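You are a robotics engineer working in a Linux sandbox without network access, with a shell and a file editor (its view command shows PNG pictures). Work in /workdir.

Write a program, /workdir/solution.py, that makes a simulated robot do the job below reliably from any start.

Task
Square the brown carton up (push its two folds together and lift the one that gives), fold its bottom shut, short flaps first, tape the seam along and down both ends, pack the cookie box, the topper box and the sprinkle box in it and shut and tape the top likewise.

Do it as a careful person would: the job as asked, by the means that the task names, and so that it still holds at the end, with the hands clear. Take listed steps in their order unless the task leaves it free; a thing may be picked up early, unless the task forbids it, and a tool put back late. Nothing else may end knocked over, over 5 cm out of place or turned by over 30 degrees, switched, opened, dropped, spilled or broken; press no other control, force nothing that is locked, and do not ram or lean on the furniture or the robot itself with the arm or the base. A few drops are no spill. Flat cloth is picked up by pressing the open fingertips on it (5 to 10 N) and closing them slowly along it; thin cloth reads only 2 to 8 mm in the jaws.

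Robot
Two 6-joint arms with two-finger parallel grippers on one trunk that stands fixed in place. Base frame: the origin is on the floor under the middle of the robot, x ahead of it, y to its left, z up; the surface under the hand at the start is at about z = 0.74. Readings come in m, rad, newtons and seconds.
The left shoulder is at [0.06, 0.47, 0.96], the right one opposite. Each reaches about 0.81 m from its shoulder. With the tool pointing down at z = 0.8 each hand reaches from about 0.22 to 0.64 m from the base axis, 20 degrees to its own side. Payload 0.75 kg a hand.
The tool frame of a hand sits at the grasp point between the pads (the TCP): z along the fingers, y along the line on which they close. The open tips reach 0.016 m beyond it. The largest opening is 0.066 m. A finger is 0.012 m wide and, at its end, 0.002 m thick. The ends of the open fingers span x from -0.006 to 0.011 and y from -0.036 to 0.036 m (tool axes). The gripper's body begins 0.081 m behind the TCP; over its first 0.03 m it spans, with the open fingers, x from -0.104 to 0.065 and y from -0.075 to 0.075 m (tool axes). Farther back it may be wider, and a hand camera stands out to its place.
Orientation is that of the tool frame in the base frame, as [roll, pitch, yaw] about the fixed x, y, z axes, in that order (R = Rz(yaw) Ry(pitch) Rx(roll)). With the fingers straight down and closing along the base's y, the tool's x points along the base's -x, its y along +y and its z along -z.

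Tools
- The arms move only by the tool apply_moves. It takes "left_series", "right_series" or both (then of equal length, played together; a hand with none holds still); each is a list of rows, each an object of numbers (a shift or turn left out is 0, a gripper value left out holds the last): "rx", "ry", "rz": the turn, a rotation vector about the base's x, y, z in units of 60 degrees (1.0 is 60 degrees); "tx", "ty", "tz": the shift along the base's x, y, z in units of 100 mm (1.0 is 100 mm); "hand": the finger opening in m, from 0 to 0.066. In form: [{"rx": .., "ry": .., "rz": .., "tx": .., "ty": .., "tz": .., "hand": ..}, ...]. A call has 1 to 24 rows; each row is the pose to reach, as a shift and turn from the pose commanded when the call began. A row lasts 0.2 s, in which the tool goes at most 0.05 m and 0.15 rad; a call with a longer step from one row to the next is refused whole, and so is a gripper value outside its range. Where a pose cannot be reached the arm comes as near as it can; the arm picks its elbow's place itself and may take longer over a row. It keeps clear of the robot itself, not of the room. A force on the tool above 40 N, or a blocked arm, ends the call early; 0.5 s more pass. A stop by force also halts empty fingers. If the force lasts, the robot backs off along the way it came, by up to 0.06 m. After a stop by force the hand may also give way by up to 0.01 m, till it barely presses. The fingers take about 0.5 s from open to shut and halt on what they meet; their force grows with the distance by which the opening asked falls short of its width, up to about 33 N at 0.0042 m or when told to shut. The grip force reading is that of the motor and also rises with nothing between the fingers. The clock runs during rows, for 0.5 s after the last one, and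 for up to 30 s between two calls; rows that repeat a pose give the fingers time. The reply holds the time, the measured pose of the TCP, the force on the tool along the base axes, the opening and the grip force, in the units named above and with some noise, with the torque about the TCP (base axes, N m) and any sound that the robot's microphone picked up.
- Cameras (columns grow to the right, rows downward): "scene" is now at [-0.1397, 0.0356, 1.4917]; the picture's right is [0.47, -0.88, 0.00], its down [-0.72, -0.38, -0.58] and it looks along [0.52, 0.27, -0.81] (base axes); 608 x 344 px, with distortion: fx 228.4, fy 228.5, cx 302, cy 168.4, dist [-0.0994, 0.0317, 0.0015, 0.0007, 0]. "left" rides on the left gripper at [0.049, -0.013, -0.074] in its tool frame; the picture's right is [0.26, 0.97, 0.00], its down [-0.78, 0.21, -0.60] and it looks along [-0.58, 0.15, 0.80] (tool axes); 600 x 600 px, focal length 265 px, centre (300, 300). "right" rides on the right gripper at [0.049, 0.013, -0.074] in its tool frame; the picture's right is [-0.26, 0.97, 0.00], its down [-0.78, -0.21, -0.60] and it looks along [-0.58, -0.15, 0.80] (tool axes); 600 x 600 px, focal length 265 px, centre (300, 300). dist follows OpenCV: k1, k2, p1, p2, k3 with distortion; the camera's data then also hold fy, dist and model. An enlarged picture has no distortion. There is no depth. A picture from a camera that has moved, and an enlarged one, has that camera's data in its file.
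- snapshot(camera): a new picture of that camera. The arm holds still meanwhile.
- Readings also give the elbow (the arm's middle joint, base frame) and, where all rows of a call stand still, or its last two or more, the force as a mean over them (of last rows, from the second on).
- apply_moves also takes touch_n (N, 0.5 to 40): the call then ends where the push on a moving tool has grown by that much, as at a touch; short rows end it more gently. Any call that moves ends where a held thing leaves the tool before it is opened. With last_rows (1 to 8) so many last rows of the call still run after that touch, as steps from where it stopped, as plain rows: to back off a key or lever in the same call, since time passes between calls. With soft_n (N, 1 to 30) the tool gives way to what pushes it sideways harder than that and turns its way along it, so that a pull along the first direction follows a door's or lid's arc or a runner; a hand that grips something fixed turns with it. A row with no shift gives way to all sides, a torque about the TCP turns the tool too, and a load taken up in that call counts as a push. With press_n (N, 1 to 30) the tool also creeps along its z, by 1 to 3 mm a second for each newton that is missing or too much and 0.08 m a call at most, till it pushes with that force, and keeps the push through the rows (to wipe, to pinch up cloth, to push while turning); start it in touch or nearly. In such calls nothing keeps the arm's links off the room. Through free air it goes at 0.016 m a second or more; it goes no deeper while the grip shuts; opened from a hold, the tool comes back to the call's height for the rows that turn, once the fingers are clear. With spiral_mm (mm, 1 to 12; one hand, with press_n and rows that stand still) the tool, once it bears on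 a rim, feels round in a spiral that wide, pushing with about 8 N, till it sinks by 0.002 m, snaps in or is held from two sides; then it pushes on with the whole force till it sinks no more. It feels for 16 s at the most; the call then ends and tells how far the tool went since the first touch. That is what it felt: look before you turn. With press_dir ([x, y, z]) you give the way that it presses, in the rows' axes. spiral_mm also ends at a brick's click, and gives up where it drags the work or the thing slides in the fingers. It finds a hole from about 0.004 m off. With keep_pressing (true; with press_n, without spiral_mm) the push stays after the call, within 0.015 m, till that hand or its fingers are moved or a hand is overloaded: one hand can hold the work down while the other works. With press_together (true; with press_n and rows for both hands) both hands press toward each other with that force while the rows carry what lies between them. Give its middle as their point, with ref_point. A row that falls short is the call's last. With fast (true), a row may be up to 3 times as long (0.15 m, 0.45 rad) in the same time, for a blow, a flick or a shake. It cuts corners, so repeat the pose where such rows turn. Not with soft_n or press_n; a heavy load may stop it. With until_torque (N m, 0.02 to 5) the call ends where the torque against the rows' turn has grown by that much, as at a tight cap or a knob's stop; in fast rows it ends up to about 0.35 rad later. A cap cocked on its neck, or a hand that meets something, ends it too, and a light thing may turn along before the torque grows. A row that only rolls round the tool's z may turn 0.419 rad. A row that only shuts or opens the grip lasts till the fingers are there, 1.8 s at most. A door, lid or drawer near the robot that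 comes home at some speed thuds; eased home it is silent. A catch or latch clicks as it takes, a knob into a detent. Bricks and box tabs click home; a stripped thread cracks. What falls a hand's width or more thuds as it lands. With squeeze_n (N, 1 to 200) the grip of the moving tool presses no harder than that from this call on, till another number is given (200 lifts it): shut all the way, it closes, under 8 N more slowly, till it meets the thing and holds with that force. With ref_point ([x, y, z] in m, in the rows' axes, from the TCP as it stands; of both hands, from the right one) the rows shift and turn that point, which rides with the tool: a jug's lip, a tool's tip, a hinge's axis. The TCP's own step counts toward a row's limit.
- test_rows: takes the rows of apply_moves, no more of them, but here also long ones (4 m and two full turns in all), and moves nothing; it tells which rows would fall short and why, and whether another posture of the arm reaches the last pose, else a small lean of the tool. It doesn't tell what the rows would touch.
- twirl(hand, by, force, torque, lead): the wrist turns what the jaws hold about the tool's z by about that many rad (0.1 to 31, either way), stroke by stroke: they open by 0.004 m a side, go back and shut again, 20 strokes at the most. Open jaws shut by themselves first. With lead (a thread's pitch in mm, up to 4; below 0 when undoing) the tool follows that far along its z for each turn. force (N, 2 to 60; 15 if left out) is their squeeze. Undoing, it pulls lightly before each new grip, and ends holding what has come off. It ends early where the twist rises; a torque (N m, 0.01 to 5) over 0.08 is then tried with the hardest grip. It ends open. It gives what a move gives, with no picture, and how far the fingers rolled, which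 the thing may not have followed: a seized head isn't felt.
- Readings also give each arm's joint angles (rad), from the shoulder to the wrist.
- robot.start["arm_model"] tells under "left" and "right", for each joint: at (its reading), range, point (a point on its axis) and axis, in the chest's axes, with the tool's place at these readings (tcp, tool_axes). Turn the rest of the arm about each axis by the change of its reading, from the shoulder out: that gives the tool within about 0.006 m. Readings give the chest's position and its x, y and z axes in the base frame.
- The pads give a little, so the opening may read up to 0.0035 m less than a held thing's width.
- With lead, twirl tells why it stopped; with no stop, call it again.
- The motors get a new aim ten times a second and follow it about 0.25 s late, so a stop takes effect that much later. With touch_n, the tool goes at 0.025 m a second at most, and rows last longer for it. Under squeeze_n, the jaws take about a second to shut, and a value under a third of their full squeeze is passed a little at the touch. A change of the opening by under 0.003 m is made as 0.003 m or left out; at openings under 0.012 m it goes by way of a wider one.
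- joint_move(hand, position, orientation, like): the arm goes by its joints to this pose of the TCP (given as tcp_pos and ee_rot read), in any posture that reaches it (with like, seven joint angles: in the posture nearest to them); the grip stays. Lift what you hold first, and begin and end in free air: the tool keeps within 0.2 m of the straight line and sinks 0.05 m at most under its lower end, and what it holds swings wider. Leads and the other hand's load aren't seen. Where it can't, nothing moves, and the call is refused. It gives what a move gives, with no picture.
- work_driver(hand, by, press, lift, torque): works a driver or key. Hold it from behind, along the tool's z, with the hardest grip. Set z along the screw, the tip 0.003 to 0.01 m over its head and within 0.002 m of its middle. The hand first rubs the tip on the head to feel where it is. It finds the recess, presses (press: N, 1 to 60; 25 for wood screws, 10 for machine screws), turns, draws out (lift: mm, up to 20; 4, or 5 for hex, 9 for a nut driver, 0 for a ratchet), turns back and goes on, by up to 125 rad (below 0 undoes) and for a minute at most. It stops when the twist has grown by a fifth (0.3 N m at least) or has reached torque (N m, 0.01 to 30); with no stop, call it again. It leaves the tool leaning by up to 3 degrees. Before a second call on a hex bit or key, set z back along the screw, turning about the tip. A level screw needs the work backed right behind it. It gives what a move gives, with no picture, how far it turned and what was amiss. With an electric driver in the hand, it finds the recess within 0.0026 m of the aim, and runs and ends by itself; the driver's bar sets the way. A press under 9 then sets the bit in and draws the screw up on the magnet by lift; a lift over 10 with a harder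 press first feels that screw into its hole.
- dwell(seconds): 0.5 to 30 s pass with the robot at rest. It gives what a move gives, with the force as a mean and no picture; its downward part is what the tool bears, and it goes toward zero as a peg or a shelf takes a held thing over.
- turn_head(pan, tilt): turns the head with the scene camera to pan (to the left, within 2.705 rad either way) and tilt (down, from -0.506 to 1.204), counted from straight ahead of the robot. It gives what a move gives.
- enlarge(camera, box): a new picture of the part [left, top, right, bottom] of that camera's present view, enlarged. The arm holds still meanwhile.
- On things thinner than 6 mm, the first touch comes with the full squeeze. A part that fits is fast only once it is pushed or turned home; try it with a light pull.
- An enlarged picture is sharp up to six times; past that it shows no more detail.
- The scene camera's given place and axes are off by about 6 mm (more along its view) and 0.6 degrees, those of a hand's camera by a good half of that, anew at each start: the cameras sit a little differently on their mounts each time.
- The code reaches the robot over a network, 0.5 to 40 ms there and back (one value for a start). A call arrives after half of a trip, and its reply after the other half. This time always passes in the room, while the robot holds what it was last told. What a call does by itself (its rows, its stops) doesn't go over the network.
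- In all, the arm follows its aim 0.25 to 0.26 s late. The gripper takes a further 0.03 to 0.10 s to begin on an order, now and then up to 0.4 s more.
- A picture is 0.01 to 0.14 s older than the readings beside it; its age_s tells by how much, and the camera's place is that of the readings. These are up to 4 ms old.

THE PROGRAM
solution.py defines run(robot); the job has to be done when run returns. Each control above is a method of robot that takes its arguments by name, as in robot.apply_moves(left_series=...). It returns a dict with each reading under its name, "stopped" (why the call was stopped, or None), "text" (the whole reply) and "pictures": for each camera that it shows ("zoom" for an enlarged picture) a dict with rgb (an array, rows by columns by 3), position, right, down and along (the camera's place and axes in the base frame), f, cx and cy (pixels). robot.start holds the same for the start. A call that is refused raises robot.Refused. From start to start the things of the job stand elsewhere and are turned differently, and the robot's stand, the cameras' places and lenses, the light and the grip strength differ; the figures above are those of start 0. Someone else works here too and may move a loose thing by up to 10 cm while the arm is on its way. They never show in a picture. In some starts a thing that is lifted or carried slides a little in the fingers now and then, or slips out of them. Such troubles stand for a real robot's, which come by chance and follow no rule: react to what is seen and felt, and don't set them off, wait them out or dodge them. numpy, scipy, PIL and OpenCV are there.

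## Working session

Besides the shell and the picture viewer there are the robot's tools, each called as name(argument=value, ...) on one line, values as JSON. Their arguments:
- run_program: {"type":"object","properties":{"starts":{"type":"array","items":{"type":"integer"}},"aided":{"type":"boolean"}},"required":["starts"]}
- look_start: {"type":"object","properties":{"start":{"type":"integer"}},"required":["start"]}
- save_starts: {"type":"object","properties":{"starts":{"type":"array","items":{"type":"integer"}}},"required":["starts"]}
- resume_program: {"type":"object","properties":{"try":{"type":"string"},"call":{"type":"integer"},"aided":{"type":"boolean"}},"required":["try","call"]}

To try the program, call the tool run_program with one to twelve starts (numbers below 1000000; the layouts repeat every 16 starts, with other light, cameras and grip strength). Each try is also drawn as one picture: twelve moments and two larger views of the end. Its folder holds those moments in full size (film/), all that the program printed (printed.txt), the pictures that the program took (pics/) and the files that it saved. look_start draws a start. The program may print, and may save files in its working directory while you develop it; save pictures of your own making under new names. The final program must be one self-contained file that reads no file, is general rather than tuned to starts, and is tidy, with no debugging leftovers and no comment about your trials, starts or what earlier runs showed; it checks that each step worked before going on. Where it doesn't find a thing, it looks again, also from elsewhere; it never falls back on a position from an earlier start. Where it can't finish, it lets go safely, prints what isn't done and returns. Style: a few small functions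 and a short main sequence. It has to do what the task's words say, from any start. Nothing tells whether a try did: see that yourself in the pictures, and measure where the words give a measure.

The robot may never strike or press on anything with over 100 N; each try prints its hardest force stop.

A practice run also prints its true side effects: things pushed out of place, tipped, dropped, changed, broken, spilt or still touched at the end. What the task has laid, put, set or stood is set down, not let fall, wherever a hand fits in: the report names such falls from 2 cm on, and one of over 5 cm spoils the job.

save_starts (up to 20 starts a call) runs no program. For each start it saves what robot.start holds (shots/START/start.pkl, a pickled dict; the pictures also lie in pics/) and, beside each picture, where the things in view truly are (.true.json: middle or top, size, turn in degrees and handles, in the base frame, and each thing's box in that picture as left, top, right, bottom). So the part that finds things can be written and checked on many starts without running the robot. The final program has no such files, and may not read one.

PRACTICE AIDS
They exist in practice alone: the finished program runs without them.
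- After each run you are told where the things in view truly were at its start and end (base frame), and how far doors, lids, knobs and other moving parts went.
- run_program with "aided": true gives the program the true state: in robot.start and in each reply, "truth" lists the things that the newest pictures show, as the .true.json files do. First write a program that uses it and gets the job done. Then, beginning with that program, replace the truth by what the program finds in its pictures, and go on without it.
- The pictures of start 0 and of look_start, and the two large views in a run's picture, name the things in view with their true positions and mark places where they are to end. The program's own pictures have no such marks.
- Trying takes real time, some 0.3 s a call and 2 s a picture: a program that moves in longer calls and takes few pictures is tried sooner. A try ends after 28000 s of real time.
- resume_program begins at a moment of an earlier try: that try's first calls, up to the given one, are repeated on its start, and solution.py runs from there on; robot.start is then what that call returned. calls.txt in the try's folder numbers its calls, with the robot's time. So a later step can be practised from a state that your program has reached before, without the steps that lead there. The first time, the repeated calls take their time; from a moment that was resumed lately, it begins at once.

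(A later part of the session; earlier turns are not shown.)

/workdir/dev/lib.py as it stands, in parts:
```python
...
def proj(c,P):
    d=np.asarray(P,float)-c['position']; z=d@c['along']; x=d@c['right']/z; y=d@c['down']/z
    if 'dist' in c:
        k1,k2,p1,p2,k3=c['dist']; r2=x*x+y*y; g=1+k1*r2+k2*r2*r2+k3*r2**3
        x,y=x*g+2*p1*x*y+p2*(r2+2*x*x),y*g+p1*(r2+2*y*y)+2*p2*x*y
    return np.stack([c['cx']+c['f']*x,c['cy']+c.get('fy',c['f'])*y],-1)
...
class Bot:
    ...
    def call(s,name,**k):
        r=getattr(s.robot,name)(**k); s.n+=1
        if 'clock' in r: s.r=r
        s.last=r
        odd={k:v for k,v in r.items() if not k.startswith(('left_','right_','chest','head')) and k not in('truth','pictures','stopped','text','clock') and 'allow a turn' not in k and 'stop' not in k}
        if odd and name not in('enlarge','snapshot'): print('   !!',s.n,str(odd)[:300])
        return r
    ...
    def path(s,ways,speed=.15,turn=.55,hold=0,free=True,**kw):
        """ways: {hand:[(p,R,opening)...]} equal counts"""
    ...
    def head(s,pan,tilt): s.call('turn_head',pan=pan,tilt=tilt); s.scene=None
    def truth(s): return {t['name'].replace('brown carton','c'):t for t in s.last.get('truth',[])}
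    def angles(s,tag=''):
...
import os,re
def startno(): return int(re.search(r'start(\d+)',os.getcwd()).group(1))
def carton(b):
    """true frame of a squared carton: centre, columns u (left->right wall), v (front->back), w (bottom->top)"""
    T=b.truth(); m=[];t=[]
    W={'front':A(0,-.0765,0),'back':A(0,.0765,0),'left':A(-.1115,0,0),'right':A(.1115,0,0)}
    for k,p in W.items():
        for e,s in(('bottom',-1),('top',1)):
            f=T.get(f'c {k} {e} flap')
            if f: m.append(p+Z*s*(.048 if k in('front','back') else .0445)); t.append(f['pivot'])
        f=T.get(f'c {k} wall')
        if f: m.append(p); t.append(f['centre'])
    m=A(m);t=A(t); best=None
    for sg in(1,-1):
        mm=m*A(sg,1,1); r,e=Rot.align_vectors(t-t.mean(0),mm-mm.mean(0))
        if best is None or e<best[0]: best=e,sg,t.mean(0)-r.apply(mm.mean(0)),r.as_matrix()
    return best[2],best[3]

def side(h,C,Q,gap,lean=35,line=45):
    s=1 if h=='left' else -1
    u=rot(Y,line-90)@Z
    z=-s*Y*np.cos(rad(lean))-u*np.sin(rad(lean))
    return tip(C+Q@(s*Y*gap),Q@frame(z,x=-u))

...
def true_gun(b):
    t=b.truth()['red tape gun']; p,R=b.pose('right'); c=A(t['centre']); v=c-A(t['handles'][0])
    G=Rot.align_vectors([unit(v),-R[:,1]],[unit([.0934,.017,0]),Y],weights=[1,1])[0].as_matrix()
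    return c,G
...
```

```bash
mkdir -p /workdir/src; cd /workdir/src; cat > a_core.py <<'E'
"""Square up a flat carton, shut and tape its bottom, pack three boxes in it, shut and tape its top."""
from collections import namedtuple

import cv2
import numpy as np
from scipy.optimize import minimize
from scipy.spatial.transform import Rotation

X, Y, Z = np.eye(3)
SIDE = {'left': 1, 'right': -1}
TABLE = 0.74


class Trouble(Exception):
    """A step did not go as it should."""


# ---------------------------------------------------------------- geometry (m, degrees)

def vec(*values):
    return np.array(values, float)


def unit(v):
    return v / np.linalg.norm(v)


def sin(degrees):
    return np.sin(np.radians(degrees))


def cos(degrees):
    return np.cos(np.radians(degrees))


def heading(v):
    return np.degrees(np.arctan2(v[1], v[0]))


def wrap(degrees, period=360):
    return (degrees + period / 2) % period - period / 2


def turn(rotvec):
    return cv2.Rodrigues(np.asarray(rotvec, float))[0]


def rot(axis, degrees):
    return turn(axis * np.radians(degrees))


def rotvec(R):
    return Rotation.from_matrix(R).as_rotvec()


class Spot:
    """An upright frame: a centre and a turn about the vertical."""

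    def __init__(self, centre, yaw):
        self.c, self.yaw, self.R = np.array(centre, float), yaw, rot(Z, yaw)

    def at(self, x, y, z=0.0):
        return self.c + self.R @ vec(x, y, z)

    def toward(self, other, share):
        return Spot(self.c + share * (other.c - self.c), self.yaw + share * wrap(other.yaw - self.yaw))

    def near(self, other, distance, degrees):
        return np.linalg.norm((other.c - self.c)[:2]) < distance and abs(wrap(other.yaw - self.yaw)) < degrees


# ---------------------------------------------------------------- the arms

SHOULDER = {hand: vec(0.06, 0.47 * side, 0.96) for hand, side in SIDE.items()}
UPPER_ARM, FOREARM, WRIST, CRANK = 0.3059, 0.3, 0.1997, 0.1974
JOINT_RANGE = np.array([[-3.054, 3.054], [-1.815, 1.2217], [0.035, 3.107],
                        [-3.054, 3.054], [-1.8326, 2.199], [-3.054, 3.054]])
STIFFNESS = vec(90, 300, 250, 40, 70, 20)       # N m per rad
DOWN = np.diag([-1.0, 1.0, -1.0])
FINGERTIP = 0.016
OPEN = 0.066

# A tool pose to reach, with the finger opening and the force and torque that the tool is to exert there.
Way = namedtuple('Way', 'p R gap load', defaults=(None, np.zeros(6)))


def forward(hand, q):
    """Tool position, tool axes and Jacobian at the joint angles q."""
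    spin, upper = -SIDE[hand] * Z, UPPER_ARM * vec(np.sin(CRANK), 0, np.cos(CRANK))
    links = ((spin, 0 * Z), (Y, upper), (Y, FOREARM * Z), (spin, 0 * Z), (Y, 0 * Z), (spin, WRIST * Z))
    p, R, joints = SHOULDER[hand], np.eye(3), []
    for angle, (axis, link) in zip(q, links):
        joints.append((p, R @ axis))
        R = R @ turn(axis * angle)
        p = p + R @ link
    points, axes = map(np.array, zip(*joints))
    return p, R, np.hstack([np.cross(axes, p - points), axes]).T


def inverse(hand, p, R):
    """Joint angles for a tool pose: with the wrist bent down, and with it bent the other way."""
    s, wrist = -SIDE[hand], p - WRIST * R[:, 2] - SHOULDER[hand]
    d = min(np.linalg.norm(wrist), UPPER_ARM + FOREARM - 1e-4)
    waist, slope = np.arctan2(wrist[1], wrist[0]), np.arctan2(np.hypot(*wrist[:2]), wrist[2])
    upper = slope - np.arccos((UPPER_ARM ** 2 + d * d - FOREARM ** 2) / (2 * UPPER_ARM * d)) - CRANK
    fore = slope + np.arccos((FOREARM ** 2 + d * d - UPPER_ARM ** 2) / (2 * FOREARM * d))
    M = (turn(waist * Z) @ turn(fore * Y)).T @ R
    twist, bend, roll = np.arctan2(M[1, 2], M[0, 2]), np.arccos(np.clip(M[2, 2], -1, 1)), np.arctan2(M[2, 1], -M[2, 0])
    arm = [s * waist, upper, fore - upper]
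    return (vec(*arm, s * twist, bend, s * roll),
            vec(*arm, s * (twist - np.pi * np.sign(twist)), -bend, s * (roll - np.pi * np.sign(roll))))


def sag_and_friction(q):
    """How far each joint rests off its aim by the arm's weight, and how far it trails by friction."""
    fore = q[1] + q[2]
    tool = np.sin(fore) * np.cos(q[4]) + np.cos(fore) * np.sin(q[4]) * np.cos(q[3])
    sag = vec(0, 0.0162 * np.sin(q[1] + CRANK) + 0.0118 * np.sin(fore) + 0.002 * tool,
              0.0072 * np.sin(fore) + 0.0156 * tool, 0, 0, 0)
    return sag, vec(0.0037, 0, 0.0059, 0.0031, 0.0032, 0.009) + 0.63 * np.abs(sag)


def wrench(force, arm):
    return np.concatenate([force, np.cross(arm, force)])


def tip(point, R, gap=None, push=0 * Z):
    """The way that puts the fingertips on a point, pushing with a force."""
    reach = FINGERTIP * R[:, 2]
    return Way(point - reach, R, gap, wrench(push, reach))


def moved(way, shift, gap=None):
    """The same way shifted, without its load."""
    return Way(way.p + shift, way.R, way.gap if gap is None else gap)


def between(a, b, share):
    return Way(a.p + share * (b.p - a.p), turn(share * rotvec(b.R @ a.R.T)) @ a.R, b.gap,
               a.load + share * (b.load - a.load))


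def radius(hand, point):
    return np.linalg.norm((point - SHOULDER[hand][:2]) if len(point) == 2 else (point - SHOULDER[hand])[:2])


def outward(hand, point):
    """Tool axes that point down with the camera on the shoulder's side."""
    return rot(Z, heading(point - SHOULDER[hand])) @ DOWN


class Arm:
    """What one arm was told. Its aim leads the wanted pose by sag, friction and the load."""

    def __init__(self, hand, reading):
        self.hand, self.reading = hand, reading
        self.reset()

    def pose(self):
        R = Rotation.from_euler('xyz', self.reading[self.hand + '_ee_rot']).as_matrix()
        return Way(vec(*self.reading[self.hand + '_tcp_pos']), R)

    def fingertip(self):
        now = self.pose()
        return now.p + FINGERTIP * now.R[:, 2]

    def gap(self):
        return self.reading[self.hand + '_grip_width']

    def lag(self):
        return self.want.p - self.pose().p

    def reset(self):
        self.want = self.aim = self.pose()
        self.q, self.sense = np.delete(self.reading[self.hand + '_joint angles'], 2), np.zeros(6)

    def lead(self, way, q=None):
        if q is None:
            q = min(inverse(self.hand, way.p, way.R), key=lambda other: np.abs(other - self.q).sum())
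        self.sense, self.q = np.clip(self.sense + (q - self.q) / 0.003, -1, 1), q
        sag, friction = sag_and_friction(q)
        give = forward(self.hand, q)[2].T @ way.load / STIFFNESS
        return Way(*forward(self.hand, q - sag + friction * self.sense + give)[:2])

    def rows(self, ways):
        """Rows for apply_moves through closely spaced ways."""
        start, rows = self.aim, []
        for way in ways:
            goal = self.lead(way)
            shift, twist = goal.p - self.aim.p, rotvec(goal.R @ self.aim.R.T)
            self.aim = Way(self.aim.p + shift * min(1, 0.0495 / (np.linalg.norm(shift) + 1e-9)),
                           turn(twist * min(1, 0.148 / (np.linalg.norm(twist) + 1e-9))) @ self.aim.R)
            values = [*(self.aim.p - start.p) * 10, *rotvec(self.aim.R @ start.R.T) / np.radians(60)]
            rows.append(dict(zip(('tx', 'ty', 'tz', 'rx', 'ry', 'rz'), map(float, values))))
            if way.gap is not None:
                rows[-1]['hand'] = float(way.gap)
        self.want = ways[-1]
        return rows

    def learn(self):
        """After a move through free air, take most of the remaining error into the next aims."""
        now = self.pose()
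        self.aim = Way(self.aim.p - 0.6 * self.lag(), turn(0.4 * rotvec(now.R @ self.want.R.T)) @ self.aim.R)


class Bench:
    """The robot and what it knows about the table."""

    def __init__(self, robot):
        self.robot, self.heard, self.at = robot, '', {}
        self.arm = {hand: Arm(hand, robot.start) for hand in SIDE}

    def call(self, tool, **arguments):
        reply = getattr(self.robot, tool)(**arguments)
        if 'left_tcp_pos' in reply:
            self.heard += str(reply.get('heard') or '')
            for arm in self.arm.values():
                arm.reading = reply
        short = [key for key in reply if 'hand out of reach' in key]
        if reply['stopped'] or short:
            for arm in self.arm.values():
                arm.reset()
            raise Trouble(reply['stopped'] or short[0])
        return reply

    def move(self, ways, speed=0.2, hold=0, touching=False):
        """Play one list of ways for each hand named, in step with one another."""
        steps = {hand: [self.arm[hand].want] for hand in ways}
        for goals in zip(*ways.values()):
            legs = [(steps[hand][-1], goal) for hand, goal in zip(ways, goals)]
            count = max(max(np.linalg.norm(b.p - a.p) / (0.2 * speed), np.linalg.norm(rotvec(b.R @ a.R.T)) / 0.125,
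                            np.linalg.norm((b.load - a.load)[:3]) / 4) for a, b in legs)
            count = max(1, int(np.ceil(count - 1e-6)))
            for hand, (a, b) in zip(ways, legs):
                steps[hand] += [between(a, b, (k + 1) / count) for k in range(count)]
        steps = {hand: line[1:] + line[-1:] * hold for hand, line in steps.items()}
        self.heard = ''
        for first in range(0, len(next(iter(steps.values()))), 24):
            self.call('apply_moves', **{hand + '_series': self.arm[hand].rows(line[first:first + 24])
                                        for hand, line in steps.items()})
        if not touching:
            for hand in ways:
                self.arm[hand].learn()

    def go(self, hand, *ways, **how):
        self.move({hand: ways}, **how)

    def both(self, ways_of, **how):
        self.move({hand: ways_of(hand) for hand in SIDE}, **how)

    def grip(self, hand, gap):
        self.go(hand, self.arm[hand].want._replace(gap=gap), hold=1, touching=True)

    def jump(self, hand, way, wrist_up=False):
        """Go by the joints, which may change the way that the wrist is bent."""
        arm = self.arm[hand]
        q = inverse(hand, way.p, way.R)[wrist_up]
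        arm.want, arm.aim = way, arm.lead(way, q)
        self.call('joint_move', hand=hand, position=arm.aim.p.tolist(), like=np.insert(q, 2, 0).tolist(),
                  orientation=Rotation.from_matrix(arm.aim.R).as_euler('xyz').tolist())

    def lift(self, height, *hands):
        self.move({hand: [moved(self.arm[hand].want, height * Z)] for hand in hands or SIDE})

    def park(self, *hands):
        """Take hands that are clear of the work out of the scene camera's view."""
        ways = {hand: [Way(vec(0.3, 0.4 * SIDE[hand], 1.04), DOWN)] for hand in hands or SIDE}
        for hand in list(ways):
            if self.arm[hand].q[4] < 0 or abs(self.arm[hand].q[3]) > 1.7:
                self.jump(hand, *ways.pop(hand))
        if ways:
            self.move(ways)
E
cat > b_things.py <<'E'


# ---------------------------------------------------------------- the things

# The carton's frame has its origin in the middle of the walls and x along the seam, away from the robot.
HALF_LENGTH, HALF_WIDTH, FLAP = 0.1115, 0.0765, 0.076
END, LID = 0.1133, 0.05                         # outer face of an end wall, and of the shut flaps
SHORT_HINGE, LONG_HINGE = 0.0445, 0.048
ON_BOTTOM, ON_FLAPS, ON_SIDE = TABLE + 0.048, TABLE + 0.124, TABLE + 0.0785
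FLAT_HALF = vec(0.124, 0.185)                   # flat: x towards the top flaps, the folds at either end of y
FLAT_TOP = 0.0115
BOXES = {'cookie box': vec(0.115, 0.056, 0.038), 'topper box': vec(0.095, 0.05, 0.034),
         'sprinkle box': vec(0.075, 0.046, 0.036)}

# The gun's frame, as it lies on its side: x from the handle to the nose.
GUN_HALF, GUN_HEIGHT = vec(0.154, 0.063), 0.029
ROLLER, ROLLER_RADIUS = vec(0.1415, -0.0505, 0), 0.012
GUN_GRIP = Way(vec(-0.04, -0.017, -0.009), DOWN @ rot(Z, 180))
GUN_WEIGHT, GUN_MIDDLE = 2.8, vec(0.04, -0.005, 0)
E
cat > d_steps.py <<'E'


# ---------------------------------------------------------------- making room

def clearance(points, zones):
    """Least distance of table points from the rectangles (spot, half sizes); below 0 inside one."""
    return np.min([(np.abs((points - spot.c[:2]) @ spot.R[:2, :2]) - half).max(-1) for spot, half in zones], 0)


def obstacles(b, but):
    """Rectangles for what stands on the table and for what lies beyond its free part."""
    halves = {'gun': GUN_HALF, 'flat': FLAT_HALF, 'carton': vec(END, HALF_WIDTH),
              **{name: size[:2] / 2 for name, size in BOXES.items()}}
    zones = [(b.at[name], half) for name, half in halves.items() if name in b.at and name != but]
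    return zones + [(Spot(vec(b.edge - 0.99, 0, 0), 0), 1), (Spot(vec(0, 1.58, 0), 0), 1),
                    (Spot(vec(b.back + 1, 0.115, 0), 0), vec(1, 0.23))]


def nearer_hand(point):
    return min(SIDE, key=lambda hand: radius(hand, point))


def free_place(b, name, keep_out, reach):
    """The nearest place for a box that is out of the zones and within reach, by a clear straight way."""
    box, solid = b.at[name], obstacles(b, name)
    outline = np.array([box.at(x, y)[:2] - box.c[:2] for x in np.linspace(-0.5, 0.5, 5) * BOXES[name][0]
                        for y in vec(-0.5, 0.5) * BOXES[name][1]])
    shifts = np.mgrid[-24:25, -24:25].reshape(2, -1).T * 0.01
    goals, ways = box.c[:2] + shifts, box.c[:2] + shifts * np.linspace(0.1, 1, 8)[:, None, None]
    squeeze = np.maximum(0, 0.012 - clearance(goals[:, None] + outline, keep_out + solid).min(-1))
    bump = np.maximum(0, -clearance(ways[:, :, None] + outline, solid).min((0, 2)))
    stretch = np.maximum(0, np.linalg.norm(goals - SHOULDER[nearer_hand(box.c)][:2], axis=1) - reach)
    cost = np.linalg.norm(shifts, axis=1) + 12 * (squeeze + bump + stretch)
    return Spot(vec(*goals[np.argmin(cost)], box.c[2]), box.yaw)


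def reaching(hand, points, least=0):
    """Tool axes that lean towards the shoulder as far as it takes to reach the points."""
    far = max(points, key=lambda point: radius(hand, point))
    lean = np.degrees(np.arcsin(np.clip((radius(hand, far) - 0.545) / 0.216, sin(least), sin(48))))
    return outward(hand, far) @ rot(Y, -lean)


def drag(b, tracks, press):
    """Press a fingertip of each hand named on the first point of its track and draw it through the others."""
    axes = {hand: reaching(hand, track, 20 * (len(tracks) - 1)) for hand, track in tracks.items()}

    def ways(part, up=0.0, force=0.0):
        return {hand: [tip(point + up * Z, axes[hand], 0, force * (0.4 * unit(track[-1] - track[0]) * (len(track[part]) > 1) - Z))
                       for point in track[part]] for hand, track in tracks.items()}

    first, last = slice(0, 1), slice(-1, None)
    b.move({hand: ways(first, 0.1)[hand] + ways(first, 0.02)[hand] for hand in tracks})
    b.move(ways(first, 0, press), speed=0.06, touching=True)
    b.move(ways(slice(None), 0, press), speed=0.08, touching=True)
    b.move({hand: ways(last)[hand] + ways(last, 0.1)[hand] for hand in tracks})
    b.park(*tracks)


def make_room(b, names, keep_out, reach):
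    """Slide boxes out of the zones, and to within reach."""
    for _ in range(8):
        goals = {name: free_place(b, name, keep_out, reach) for name in names}
        names_left = [name for name in names if not goals[name].near(b.at[name], 0.015, 360)]
        if not names_left:
            return
        name = names_left[0]
        start, way = b.at[name].c, goals[name].c - b.at[name].c
        top = start + Z * BOXES[name][2] / 2 - 0.005 * unit(way)
        drag(b, {nearer_hand(start): [top, top + way]}, 5)
        look_at_table(b)


def work_place(b, height):
    """Where the carton is taped: both hands reach it there, and it is clear of the gun."""
    return Spot(vec(max(0.37, b.edge + 0.095), max(0.01, b.gun_home.c[1] + 0.235), height), -20)


def squaring_place(b):
    """Where the flat carton is opened: its folds face the hands, with room for the right one beside the gun."""
    return Spot(vec(0.41, np.clip(b.gun_home.c[1] + 0.19, -0.12, 0) + FLAT_HALF[1], TABLE), 0)


def flat_contacts(start, goal):
    """A point on the flat carton for each hand: well apart, and as near to the shoulders as can be."""
    points = [(x, y, FLAT_TOP) for x in (-0.085, -0.025, 0.025, 0.085) for y in np.linspace(-0.14, 0.14, 7)]

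    def cost(pair):
        ends = [[spot.at(*point) for point in pair] for spot in (start, goal)]
        crowding = sum(max(0, 0.17 - left[1] + right[1]) for left, right in ends)
        return 5 * crowding + sum(max(0.45, *[radius(hand, end[k]) for end in ends]) ** 4
                                  for k, hand in enumerate(SIDE)) - 0.1 * np.hypot(*np.subtract(*pair)[:2])

    return dict(zip(SIDE, min(((left, right) for left in points for right in points), key=cost)))


def lay_out(b):
    """Slide the flat carton to where it is opened, and the boxes out of its way."""
    goal = squaring_place(b)
    keep_out = [(b.at['flat'].toward(goal, share), FLAT_HALF - 0.01) for share in (0.25, 0.5, 0.75)]
    keep_out += [(goal, FLAT_HALF), (goal, vec(0.06, 0.3)), (work_place(b, 0), vec(0.14, 0.1)),
                 (work_place(b, 0), vec(0.07, 0.23))]
    make_room(b, BOXES, keep_out, 0.7)
    for _ in range(9):
        flat = b.at['flat']
        if flat.near(goal, 0.014, 3.5):
            return
        stage = flat.toward(goal, min(1, 35 / (abs(wrap(goal.yaw - flat.yaw)) + 1e-6)))
        drag(b, {hand: [flat.toward(stage, share).at(*point) for share in np.linspace(0, 1, 4)]
                 for hand, point in flat_contacts(flat, stage).items()}, 8)
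        look_at_table(b)
    raise Trouble('the flat carton does not come to lie before the hands')


# ---------------------------------------------------------------- squaring the carton up

def square_up(b):
    """Push the two folds together, lift the right one, and bend it on beyond square so that it stays."""
    flat = b.at['flat']
    axes = {'left': flat.R @ rot(X, -45) @ DOWN, 'right': flat.R @ rot(X, 40) @ DOWN}

    def fold(hand, out, up, inward=0.0, down=0.0):
        push = flat.R @ vec(0, -SIDE[hand] * inward, -down)
        return tip(flat.at(0, SIDE[hand] * (FLAT_HALF[1] + out), up), axes[hand], 0, push)

    def felt(hand):
        point = (b.arm[hand].fingertip() - flat.c) @ flat.R
        return SIDE[hand] * point[1] - FLAT_HALF[1], point[2]

    b.both(lambda hand: [fold(hand, 0.018, 0.1), fold(hand, 0.018, 0.025)])
    b.both(lambda hand: [fold(hand, 0.018, -0.007)], speed=0.06, touching=True)
    up = {hand: felt(hand)[1] + above for hand, above in (('left', 0.002), ('right', 0.008))}
    b.both(lambda hand: [fold(hand, 0.018, up[hand] + 0.004), fold(hand, 0.014, up[hand]), fold(hand, -0.002, up[hand]),
                         fold(hand, -0.002, up[hand], 6)], speed=0.05, touching=True)
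    out = {hand: felt(hand)[0] - 0.002 for hand in SIDE}
    slide = max(0, flat.c[1] - FLAT_HALF[1] + 0.12)

    def opened(hand, angle, inward=0.0, down=0.0):
        shift = slide * np.clip((angle - 45) / 50, 0, 1)
        if hand == 'left':
            return fold(hand, out[hand] - shift, up[hand], inward)
        rise = max(0, 0.15 * sin(angle) - 0.005)
        return fold(hand, out[hand] + shift - 0.15 * (1 - cos(angle)), up[hand] + rise, inward, down)

    b.both(lambda hand: [opened(hand, *step) for step in ((0, 18), (0, 18), (7, 18), (14, 12), (25, 8))],
           speed=0.04, touching=True)
    note(b, 'opened 25')
    b.both(lambda hand: [opened(hand, *step) for step in ((35, 5), (45, 3), (55, 2), (65, 1), (75, 0), (85, 0), (95, 0))],
           speed=0.07, touching=True)
    note(b, 'opened 95')
    b.go('right', opened('right', 95, 0, 10), touching=True)
    b.go('left', moved(b.arm['left'].want, vec(0, 0.04, 0.05)), moved(b.arm['left'].want, vec(-0.05, 0.13, 0.18)))
    b.go('right', *[opened('right', angle, 0, down) for angle, down in ((105, 8), (115, 6), (125, 6), (133, 5), (138, 5))],
         speed=0.08, hold=2, touching=True)
    note(b, 'overbent')
    b.go('right', *[opened('right', angle) for angle in range(125, 79, -10)], speed=0.1, touching=True)
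    b.go('right', moved(b.arm['right'].want, vec(0, -0.06, 0.04)))
    b.park()
    del b.at['flat']


def stand_up(b):
    """Take the lying carton by its short bottom flaps and stand it on its top flaps."""
    tube = find_tube(b)
    goal = Spot(vec(max(0.35, b.edge + 0.07), 0.01, ON_FLAPS), 0)

    def holding(spot, pitch=0, gap=None):
        R = spot.R @ rot(Y, pitch)
        return lambda hand: Way(spot.c + R @ vec(-0.105, SIDE[hand] * HALF_LENGTH, 0.022), R @ rot(Y, -57) @ DOWN, gap)

    def lifted(share, up):
        spot = tube.toward(goal, share)
        return Spot(vec(*spot.c[:2], up), spot.yaw)

    at = holding(tube, gap=OPEN)
    b.both(lambda hand: [Way(at(hand).p + vec(-0.06, 0.03 * SIDE[hand], 0.13), rot(Y, 25) @ at(hand).R, OPEN),
                         moved(at(hand), tube.R @ vec(-0.06, 0, 0.05)), moved(at(hand), tube.R @ vec(-0.045, 0, 0.02))])
    b.both(lambda hand: [at(hand)], speed=0.08)
    b.both(lambda hand: [holding(tube, gap=0)(hand)], hold=2, touching=True)
    note(b, 'pinched')
    if not all(0.001 < arm.gap() < 0.008 for arm in b.arm.values()):
        raise Trouble('the short flaps are not between the fingers')
    swing = ((0.15, ON_SIDE + 0.06, 8), (0.7, ON_FLAPS + 0.05, 45), (1, ON_FLAPS + 0.03, 80), (1, ON_FLAPS + 0.012, 90))
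    b.both(lambda hand: [holding(lifted(share, up), pitch)(hand) for share, up, pitch in swing], speed=0.15, touching=True)
    b.both(lambda hand: [holding(goal, 90)(hand)], speed=0.05, touching=True)
    b.both(lambda hand: [holding(goal, 90, 0.04)(hand)], hold=1, touching=True)
    b.both(lambda hand: [Way(b.arm[hand].want.p + vec(-0.01, 0, 0.05), rot(Y, -20) @ b.arm[hand].want.R)])
    b.park()
    b.at['carton'] = Spot(goal.c, -90)


# ---------------------------------------------------------------- flaps

def on_flap(carton, out, angle, rho, off=0.004, along=0.0):
    """A point rho from the hinge of the upper flap on the wall that faces `out`, and `off` from its outer face.

    The flap's angle is 0 when it stands up and 90 when it is shut; `along` runs beside the hinge, as y for a
    short flap and as x for a long one.
    """
    short = abs(out[0]) > 0.5
    hinge = out * HALF_LENGTH + SHORT_HINGE * Z + along * Y if short else out * HALF_WIDTH + LONG_HINGE * Z + along * X
    return carton.at(*hinge + rho * (cos(angle) * Z - sin(angle) * out) + off * (cos(angle) * out + sin(angle) * Z))


def leaning(carton, out, degrees):
    """Tool axes that close along the carton's y, with the wrist leaning towards `out`."""
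    return carton.R @ rot(np.cross(Z, out), degrees) @ DOWN


def tuck_bottom_flaps(b):
    """Bend both short flaps far into the carton, which stands crosswise, so that they spring back to level."""
    carton = find_carton(b, 'open')

    def finger(hand, angle, rho, lean, off=0.004):
        out = -SIDE[hand] * X
        return tip(on_flap(carton, out, angle, rho, off), leaning(carton, out, lean) @ rot(Z, -90), 0)

    b.both(lambda hand: [finger(hand, 0, 0.11, 22, 0.04), finger(hand, 0, 0.052, 22, 0.025)])
    bend = [(angle, 0.052, 22) for angle in range(0, 76, 15)] + [(90, 0.045, 15), (110, 0.04, 10), (130, 0.035, 5),
                                                                (150, 0.032, 0), (170, 0.03, -3)]
    b.both(lambda hand: [finger(hand, *step) for step in bend], speed=0.07, touching=True)
    b.call('dwell', seconds=8)
    note(b, 'tucked')
    b.both(lambda hand: [finger(hand, 120, 0.035, 5), finger(hand, 90, 0.045, 10, 0.02), finger(hand, 90, 0.03, 15, 0.11)],
           touching=True)
    b.park()


def swing_round(b):
    """Turn the standing carton by its near long flap to where it is taped."""
    carton, goal = find_carton(b, 'tucked'), work_place(b, ON_FLAPS)

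    def pinching(share, up, gap):
        spot = carton.toward(goal, share)
        return Way(on_flap(spot, -Y, 0, 0.058 + up, 0), spot.R @ DOWN, gap)

    b.go('right', pinching(0, 0.07, 0.045), pinching(0, 0, 0.045))
    b.grip('right', 0)
    if not 0.001 < b.arm['right'].gap() < 0.008:
        raise Trouble('the long flap is not between the fingers')
    b.go('right', *[pinching(share, 0.001, 0) for share in (0.25, 0.5, 0.75, 1)], speed=0.12, touching=True)
    b.grip('right', 0.04)
    b.lift(0.06, 'right')
    b.park('right')
    b.at['carton'] = goal


LONG_FOLD = ((0, 0.06), (15, 0.06), (30, 0.06), (45, 0.055), (60, 0.05), (75, 0.045), (90, 0.044))
ALONG = {'left': -0.072, 'right': 0.03}         # where each hand works its long flap


def on_long_flap(carton, hand, angle, rho, off=0.004, press=0.0, along=None):
    out = SIDE[hand] * Y
    point = on_flap(carton, out, angle, rho, off, ALONG[hand] if along is None else along)
    return tip(point, leaning(carton, out, 35), 0, -press * Z)


def take_over(b, carton):
    """The left hand spreads its fingers from its flap over both, which frees the right hand."""
    point = on_flap(carton, Y, 90, 0.044, 0.003, ALONG['left'])
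    ways = []
    for share in (0.25, 0.5, 0.75, 1):
        R, gap = carton.R @ rot(Y, -20 * share) @ rot(X, -35 * (1 - share)) @ DOWN, 0.062 * share
        ways.append(tip(point - R[:, 1] * gap / 2, R, gap, -5 * Z))
    b.go('left', *ways, speed=0.05, touching=True)
    b.go('left', tip(carton.at(ALONG['left'], 0, LID + 0.0015), ways[-1].R, 0.062, -13 * Z), touching=True)
    b.go('right', moved(b.arm['right'].want, carton.R @ vec(0, -0.04, 0.08)))
    b.park('right')
    note(b, 'held')


def shut_bottom(b):
    """Fold both long flaps over the short ones and hold them down."""
    carton = b.at['carton'] = find_carton(b, 'tucked')
    b.both(lambda hand: [on_long_flap(carton, hand, 0, 0.12, 0.035, along=-0.02),
                         on_long_flap(carton, hand, 0, 0.06, 0.022, along=-0.02)])
    b.both(lambda hand: [on_long_flap(carton, hand, *step, along=-0.02) for step in LONG_FOLD], speed=0.06, touching=True)
    note(b, 'long shut')
    b.both(lambda hand: [on_long_flap(carton, hand, 85, 0.044)], speed=0.06, touching=True)
    b.both(lambda hand: [on_long_flap(carton, hand, 90, 0.044, press=4)], touching=True)
    note(b, 'long apart')
    take_over(b, carton)
E
cat > /workdir/dev/wrap.py <<'E'
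"""dev wrapper: builds the program from src/, with truth stubs, checkpoints and logs"""
import os,re,glob,pickle,time,types,sys,json,traceback
import numpy as np
np.set_printoptions(precision=3,suppress=True,linewidth=170)
def build(parts):
    m=types.ModuleType('main'); sys.modules['main']=m
    src=''.join(open(f).read() for f in sorted(glob.glob('/workdir/src/*.py')) if os.path.basename(f)[0] in parts)
    open('main_used.py','w').write(src); exec(compile(src,'main_used.py','exec'),m.__dict__); return m
def startno(): return int(re.search(r'start(\d+)',os.getcwd()).group(1))
G=types.SimpleNamespace(n=0,truth={},t0=time.time(),last=None,k=0,cam=None)
def T(): return G.truth
def hook(m):
    orig=m.Bench.call
    def call(b,tool,**k):
        class R:
            def __getattr__(s,name):
                def f(**kk):
                    r=getattr(real,name)(**kk); G.n+=1; G.last=r if 'clock' in r else G.last
                    if 'truth' in r:
                        G.now={t['name'].replace('brown carton','c'):t for t in r['truth']}; G.truth.update(G.now)
                    odd={a:v for a,v in r.items() if not a.startswith(('left_','right_','chest','head')) and a not in('truth','pictures','stopped','text','clock') and 'allow a turn' not in a and 'stop' not in a}
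                    if odd.get('heard') in('rip',): odd.pop('heard')
                    if (odd or r['stopped']) and name not in('enlarge','snapshot'): print('  !!',G.n,str(r['stopped'])[:120],str(odd)[:260])
                    if name in('enlarge','snapshot'):
                        pic=list(r['pictures'].values())[0]
                        pickle.dump(dict(pic=pic,truth=G.now if 'truth' in r else {},tag=G.tag,read={a:v for a,v in G.last.items() if a.startswith(('left_','right_'))},args=kk),open(f'see/{G.n:03d}_{G.tag}.pkl','wb'))
                    return r
                return f
        real=b.robot; b.robot=R()
        try: return orig(b,tool,**k)
        finally: b.robot=real
    m.Bench.call=call; G.tag='x'; G.now={}
    m.note=lambda b,tag,*a: note(m,b,tag,*a)
def cframe():
    from scipy.spatial.transform import Rotation as Rot
    A=np.array; mm=[];t=[]
    W={'front':A([0,-.0765,0]),'back':A([0,.0765,0]),'left':A([-.1115,0,0]),'right':A([.1115,0,0])}
    for k,p in W.items():
        for e,s in(('bottom',-1),('top',1)):
            f=G.now.get(f'c {k} {e} flap')
            if f: mm.append(p+A([0,0,s*(.048 if k in('front','back') else .0445)])); t.append(f['pivot'])
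        f=G.now.get(f'c {k} wall')
        if f: mm.append(p); t.append(f['centre'])
    if len(t)<3: return None
    mm=A(mm);t=A(t); best=None
    for sg in(1,-1):
        q=mm*A([sg,1,1]); r,e=Rot.align_vectors(t-t.mean(0),q-q.mean(0))
        if best is None or e<best[0]: best=e,t.mean(0)-r.apply(q.mean(0)),r.as_matrix()
    return best[1:]
def true_gun(m,b):
    from scipy.spatial.transform import Rotation as Rot
    t=G.truth['red tape gun']; R=b.arm['right'].pose().R; c=np.array(t['centre']); v=c-t['handles'][0]
    return c,Rot.align_vectors([m.unit(v),-R[:,1]],[m.unit(m.vec(.0934,.017,0)),m.Y],weights=[1,1])[0].as_matrix()
def note(m,b,tag,extra=''):
    o=f'[{G.n} {G.last["clock"]:.0f}s] {tag}:'
    o+=' '+' '.join(sorted(k[2].upper()*(k[2:6]=='back')+k[2]*(k[2:6]!='back')+k.split()[2][0]+'%.0f'%t['now'] for k,t in G.now.items() if 'now' in t and abs(t['now'])>.7))
    f=cframe()
    if f: o+=f' c={np.round(f[0]*1000).astype(int)} y{(m.heading(f[1][:,0])+135)%180-135:.0f} t{np.degrees(np.arccos(min(1,abs(f[1][2,2])))):.0f}'
    for h,a in b.arm.items():
        if abs(a.want.p[1])<.399 or a.want.p[2]<1.03: o+=f' {h[0]}{np.round(a.lag()*1000).astype(int)}w{a.gap()*1000:.0f}'
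    print(re.sub(r'\[ +','[',re.sub(' +',' ',o)),extra)
def zoom(m,b,P,half,tag):
    G.tag=tag
    if G.cam is None: G.cam=b.call('snapshot',camera='scene')['pictures']['scene']
    c=G.cam; d=P-c['position']; z=d@c['along']; x,y=d@c['right']/z,d@c['down']/z; r2=x*x+y*y; g=1+c['dist'][0]*r2+c['dist'][1]*r2*r2
    u,v=c['cx']+c['f']*x*g,c['cy']+c['f']*y*g; h=half*c['f']/z; H,W=c['rgb'].shape[:2]; w=h*W/H
    return b.call('enlarge',camera='scene',box=[int(max(0,u-w)),int(max(0,v-h)),int(min(W,u+w)),int(min(H,v+h))])
def wrist(m,b,h,tag): G.tag=tag; return b.call('snapshot',camera=h)
EDGE={0:.22,6:.29,**{k:.21 for k in(1,3,4,5,13,14)}}; BACK={6:.76,1:.645,3:.645,14:.645}
def stubs(m):
    vec,Spot=m.vec,m.Spot
    def look_at_table(b):
        zoom(m,b,vec(.48,.04,.75),.3,'table'); t=G.truth; L=startno()%16
        b.edge,b.back=EDGE.get(L,.245),BACK.get(L,.69)
        for n in m.BOXES:
            if n not in b.packed: b.at[n]=Spot(t[n]['centre'],t[n]['yaw'])
        g=t['red tape gun']; b.at['gun']=Spot(g['centre'],g['yaw'])
        if 'carton' not in b.at:
            i=t['c inside']; a=i['yaw']; c=vec(*i['top'])+m.rot(m.Z,a)@vec(.0415,0,0); c=c+m.rot(m.Z,a+90)@vec(0,-.075,0)*1
            # 'inside' top lies 0.0415 towards the bottom flaps from the front wall's centre
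            c=vec(*i['top'])+m.rot(m.Z,a+90)@vec(.0415,-.075,0); b.at['flat']=Spot(vec(c[0],c[1],.74),a+90)
        print('   table',' '.join(f'{n[:3]}{np.round(s.c[:2]*1000).astype(int)}{s.yaw:.0f}' for n,s in b.at.items()))
    def find_tube(b):
        zoom(m,b,vec(.41,.12,.82),.2,'tube'); c,R=cframe(); note(m,b,'tube')
        return Spot(c,m.wrap(m.heading(R[:,0])-90,180))
    def find_carton(b,state):
        old=b.at['carton']; zoom(m,b,old.c+.02*m.Z,.2,state); c,R=cframe(); note(m,b,'see '+state)
        return Spot(vec(c[0],c[1],old.c[2]),old.yaw+m.wrap(m.heading(R[:,0])-old.yaw,180))
    for k,v in list(locals().items()):
        if callable(v) and k not in('vec','Spot'): setattr(m,k,v)
def play(robot,m,steps,stop=None):
    os.makedirs('st',exist_ok=True); os.makedirs('see',exist_ok=True)
    b=m.Bench(robot); b.packed=[]; G.last=robot.start; first=0
    G.now={t['name'].replace('brown carton','c'):t for t in robot.start.get('truth',[])}; G.truth.update(G.now)
    key=lambda r:(round(r['clock'],1),tuple(np.round(r['left_tcp_pos'],2)),tuple(np.round(r['right_tcp_pos'],2)))
    if robot.start['clock']>0:
        best=None
        for f in sorted(glob.glob(f'/workdir/runs/*_start{startno()}/st/*.ck')):
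            if os.getcwd() in f: continue
            d=pickle.load(open(f,'rb'))
            e=abs(d['key'][0]-robot.start['clock'])+20*np.abs(np.subtract(d['key'][1:],key(robot.start)[1:])).sum()
            if best is None or e<=best[0]: best=e,f,d
        e,f,d=best; print('resumed',f[14:],'%.2f'%e)
        b.__dict__.update(d['b']); G.n=d['n']; G.truth={**d['truth'],**G.now}; G.cam=d['cam']
        for a in b.arm.values(): a.reading=robot.start
        first=[s[0] for s in steps].index(d['next']) if d['next'] in [s[0] for s in steps] else 0
    def save(name):
        st={k:v for k,v in b.__dict__.items() if k!='robot'}
        for a in b.arm.values(): a.reading={k:v for k,v in a.reading.items() if k not in('pictures','truth','text')}
        pickle.dump(dict(b=st,n=G.n,truth=G.truth,cam=G.cam,next=name,key=key(G.last)),open(f'st/{G.n:03d}_{name}.ck','wb'))
    for name,f in steps[first:]:
        save(name)
        if name==stop: print('stop before',name,'call',G.n); break
        print(f'== {name} call {G.n} t={G.last["clock"]:.0f} rt={time.time()-G.t0:.0f}')
        try: f(b)
        except Exception as e:
            print('FAILED',name,repr(e)[:200],[f'{x.name}:{x.lineno}' for x in traceback.extract_tb(e.__traceback__)][1:5]); note(m,b,'fail')
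            try: zoom(m,b,m.vec(.4,.03,.82),.22,'fail')
            except Exception: pass
            break
    return b
E
cat > /workdir/solution.py <<'E'
import sys; sys.path.insert(0,'/workdir/dev')
import wrap
def run(robot):
    m=wrap.build('abd'); wrap.hook(m); wrap.stubs(m)
    def survey(b):
        b.call('turn_head',pan=.1,tilt=.95); b.park(); m.look_at_table(b); b.gun_home=b.at['gun']
    steps=[('survey',survey),('lay_out',m.lay_out),('square',m.square_up),('stand',m.stand_up),('tuck',m.tuck_bottom_flaps),('swing',m.swing_round),('shut_bottom',m.shut_bottom),('tape_bottom',None)]
    wrap.play(robot,m,steps,'tape_bottom')
E
cd /workdir; python - <<'E'
import sys; sys.path.insert(0,'dev'); import os; os.chdir('/tmp')
sys.path.insert(0,'/workdir/dev')
import wrap,lib,numpy as np
m=wrap.build('abd')
for h in m.SIDE:
    q=np.array([.3,.2,1.2,.5,.9,-.7]); p,R,J=m.forward(h,q); p2,R2,_,_=lib.fk(h,q); print(abs(p-p2).max(),abs(R-R2).max(),abs(J-lib.jac(h,q)).max(),m.inverse(h,p,R), lib.sag(h,q)[0]-m.sag_and_friction(q)[0])
print(abs(m.DOWN-lib.DOWN).max())
P=m.vec(.7,.3,.78); R=m.reaching('left',[P]); print(R[:,2],R[:,0])
c=m.Spot([.35,0,.864],-90)
print(m.leaning(c,-m.X,22)@m.rot(m.Z,-90)); print(lib.rot(m.X,-22)@lib.DOWN)
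E
```

```text
1.1102230246251565e-16 3.3306690738754696e-16 2.673451460100118e-06 (array([ 0.3,  0.2,  1.2,  0.5,  0.9, -0.7]), array([ 0.3   ,  0.2   ,  1.2   , -2.6416, -0.9   ,  2.4416])) [0. 0. 0. 0. 0. 0.]
1.1102230246251565e-16 3.3306690738754696e-16 2.673451460100118e-06 (array([ 0.3,  0.2,  1.2,  0.5,  0.9, -0.7]), array([ 0.3   ,  0.2   ,  1.2   , -2.6416, -0.9   ,  2.4416])) [0. 0. 0. 0. 0. 0.]
0.0
[ 0.5244 -0.1393 -0.84  ] [-0.8119  0.2157 -0.5426]
[[-1.      0.      0.    ]
 [-0.      0.9272 -0.3746]
 [-0.     -0.3746 -0.9272]]
[[-1.      0.      0.    ]
 [ 0.      0.9272 -0.3746]
 [ 0.     -0.3746 -0.9272]]
```

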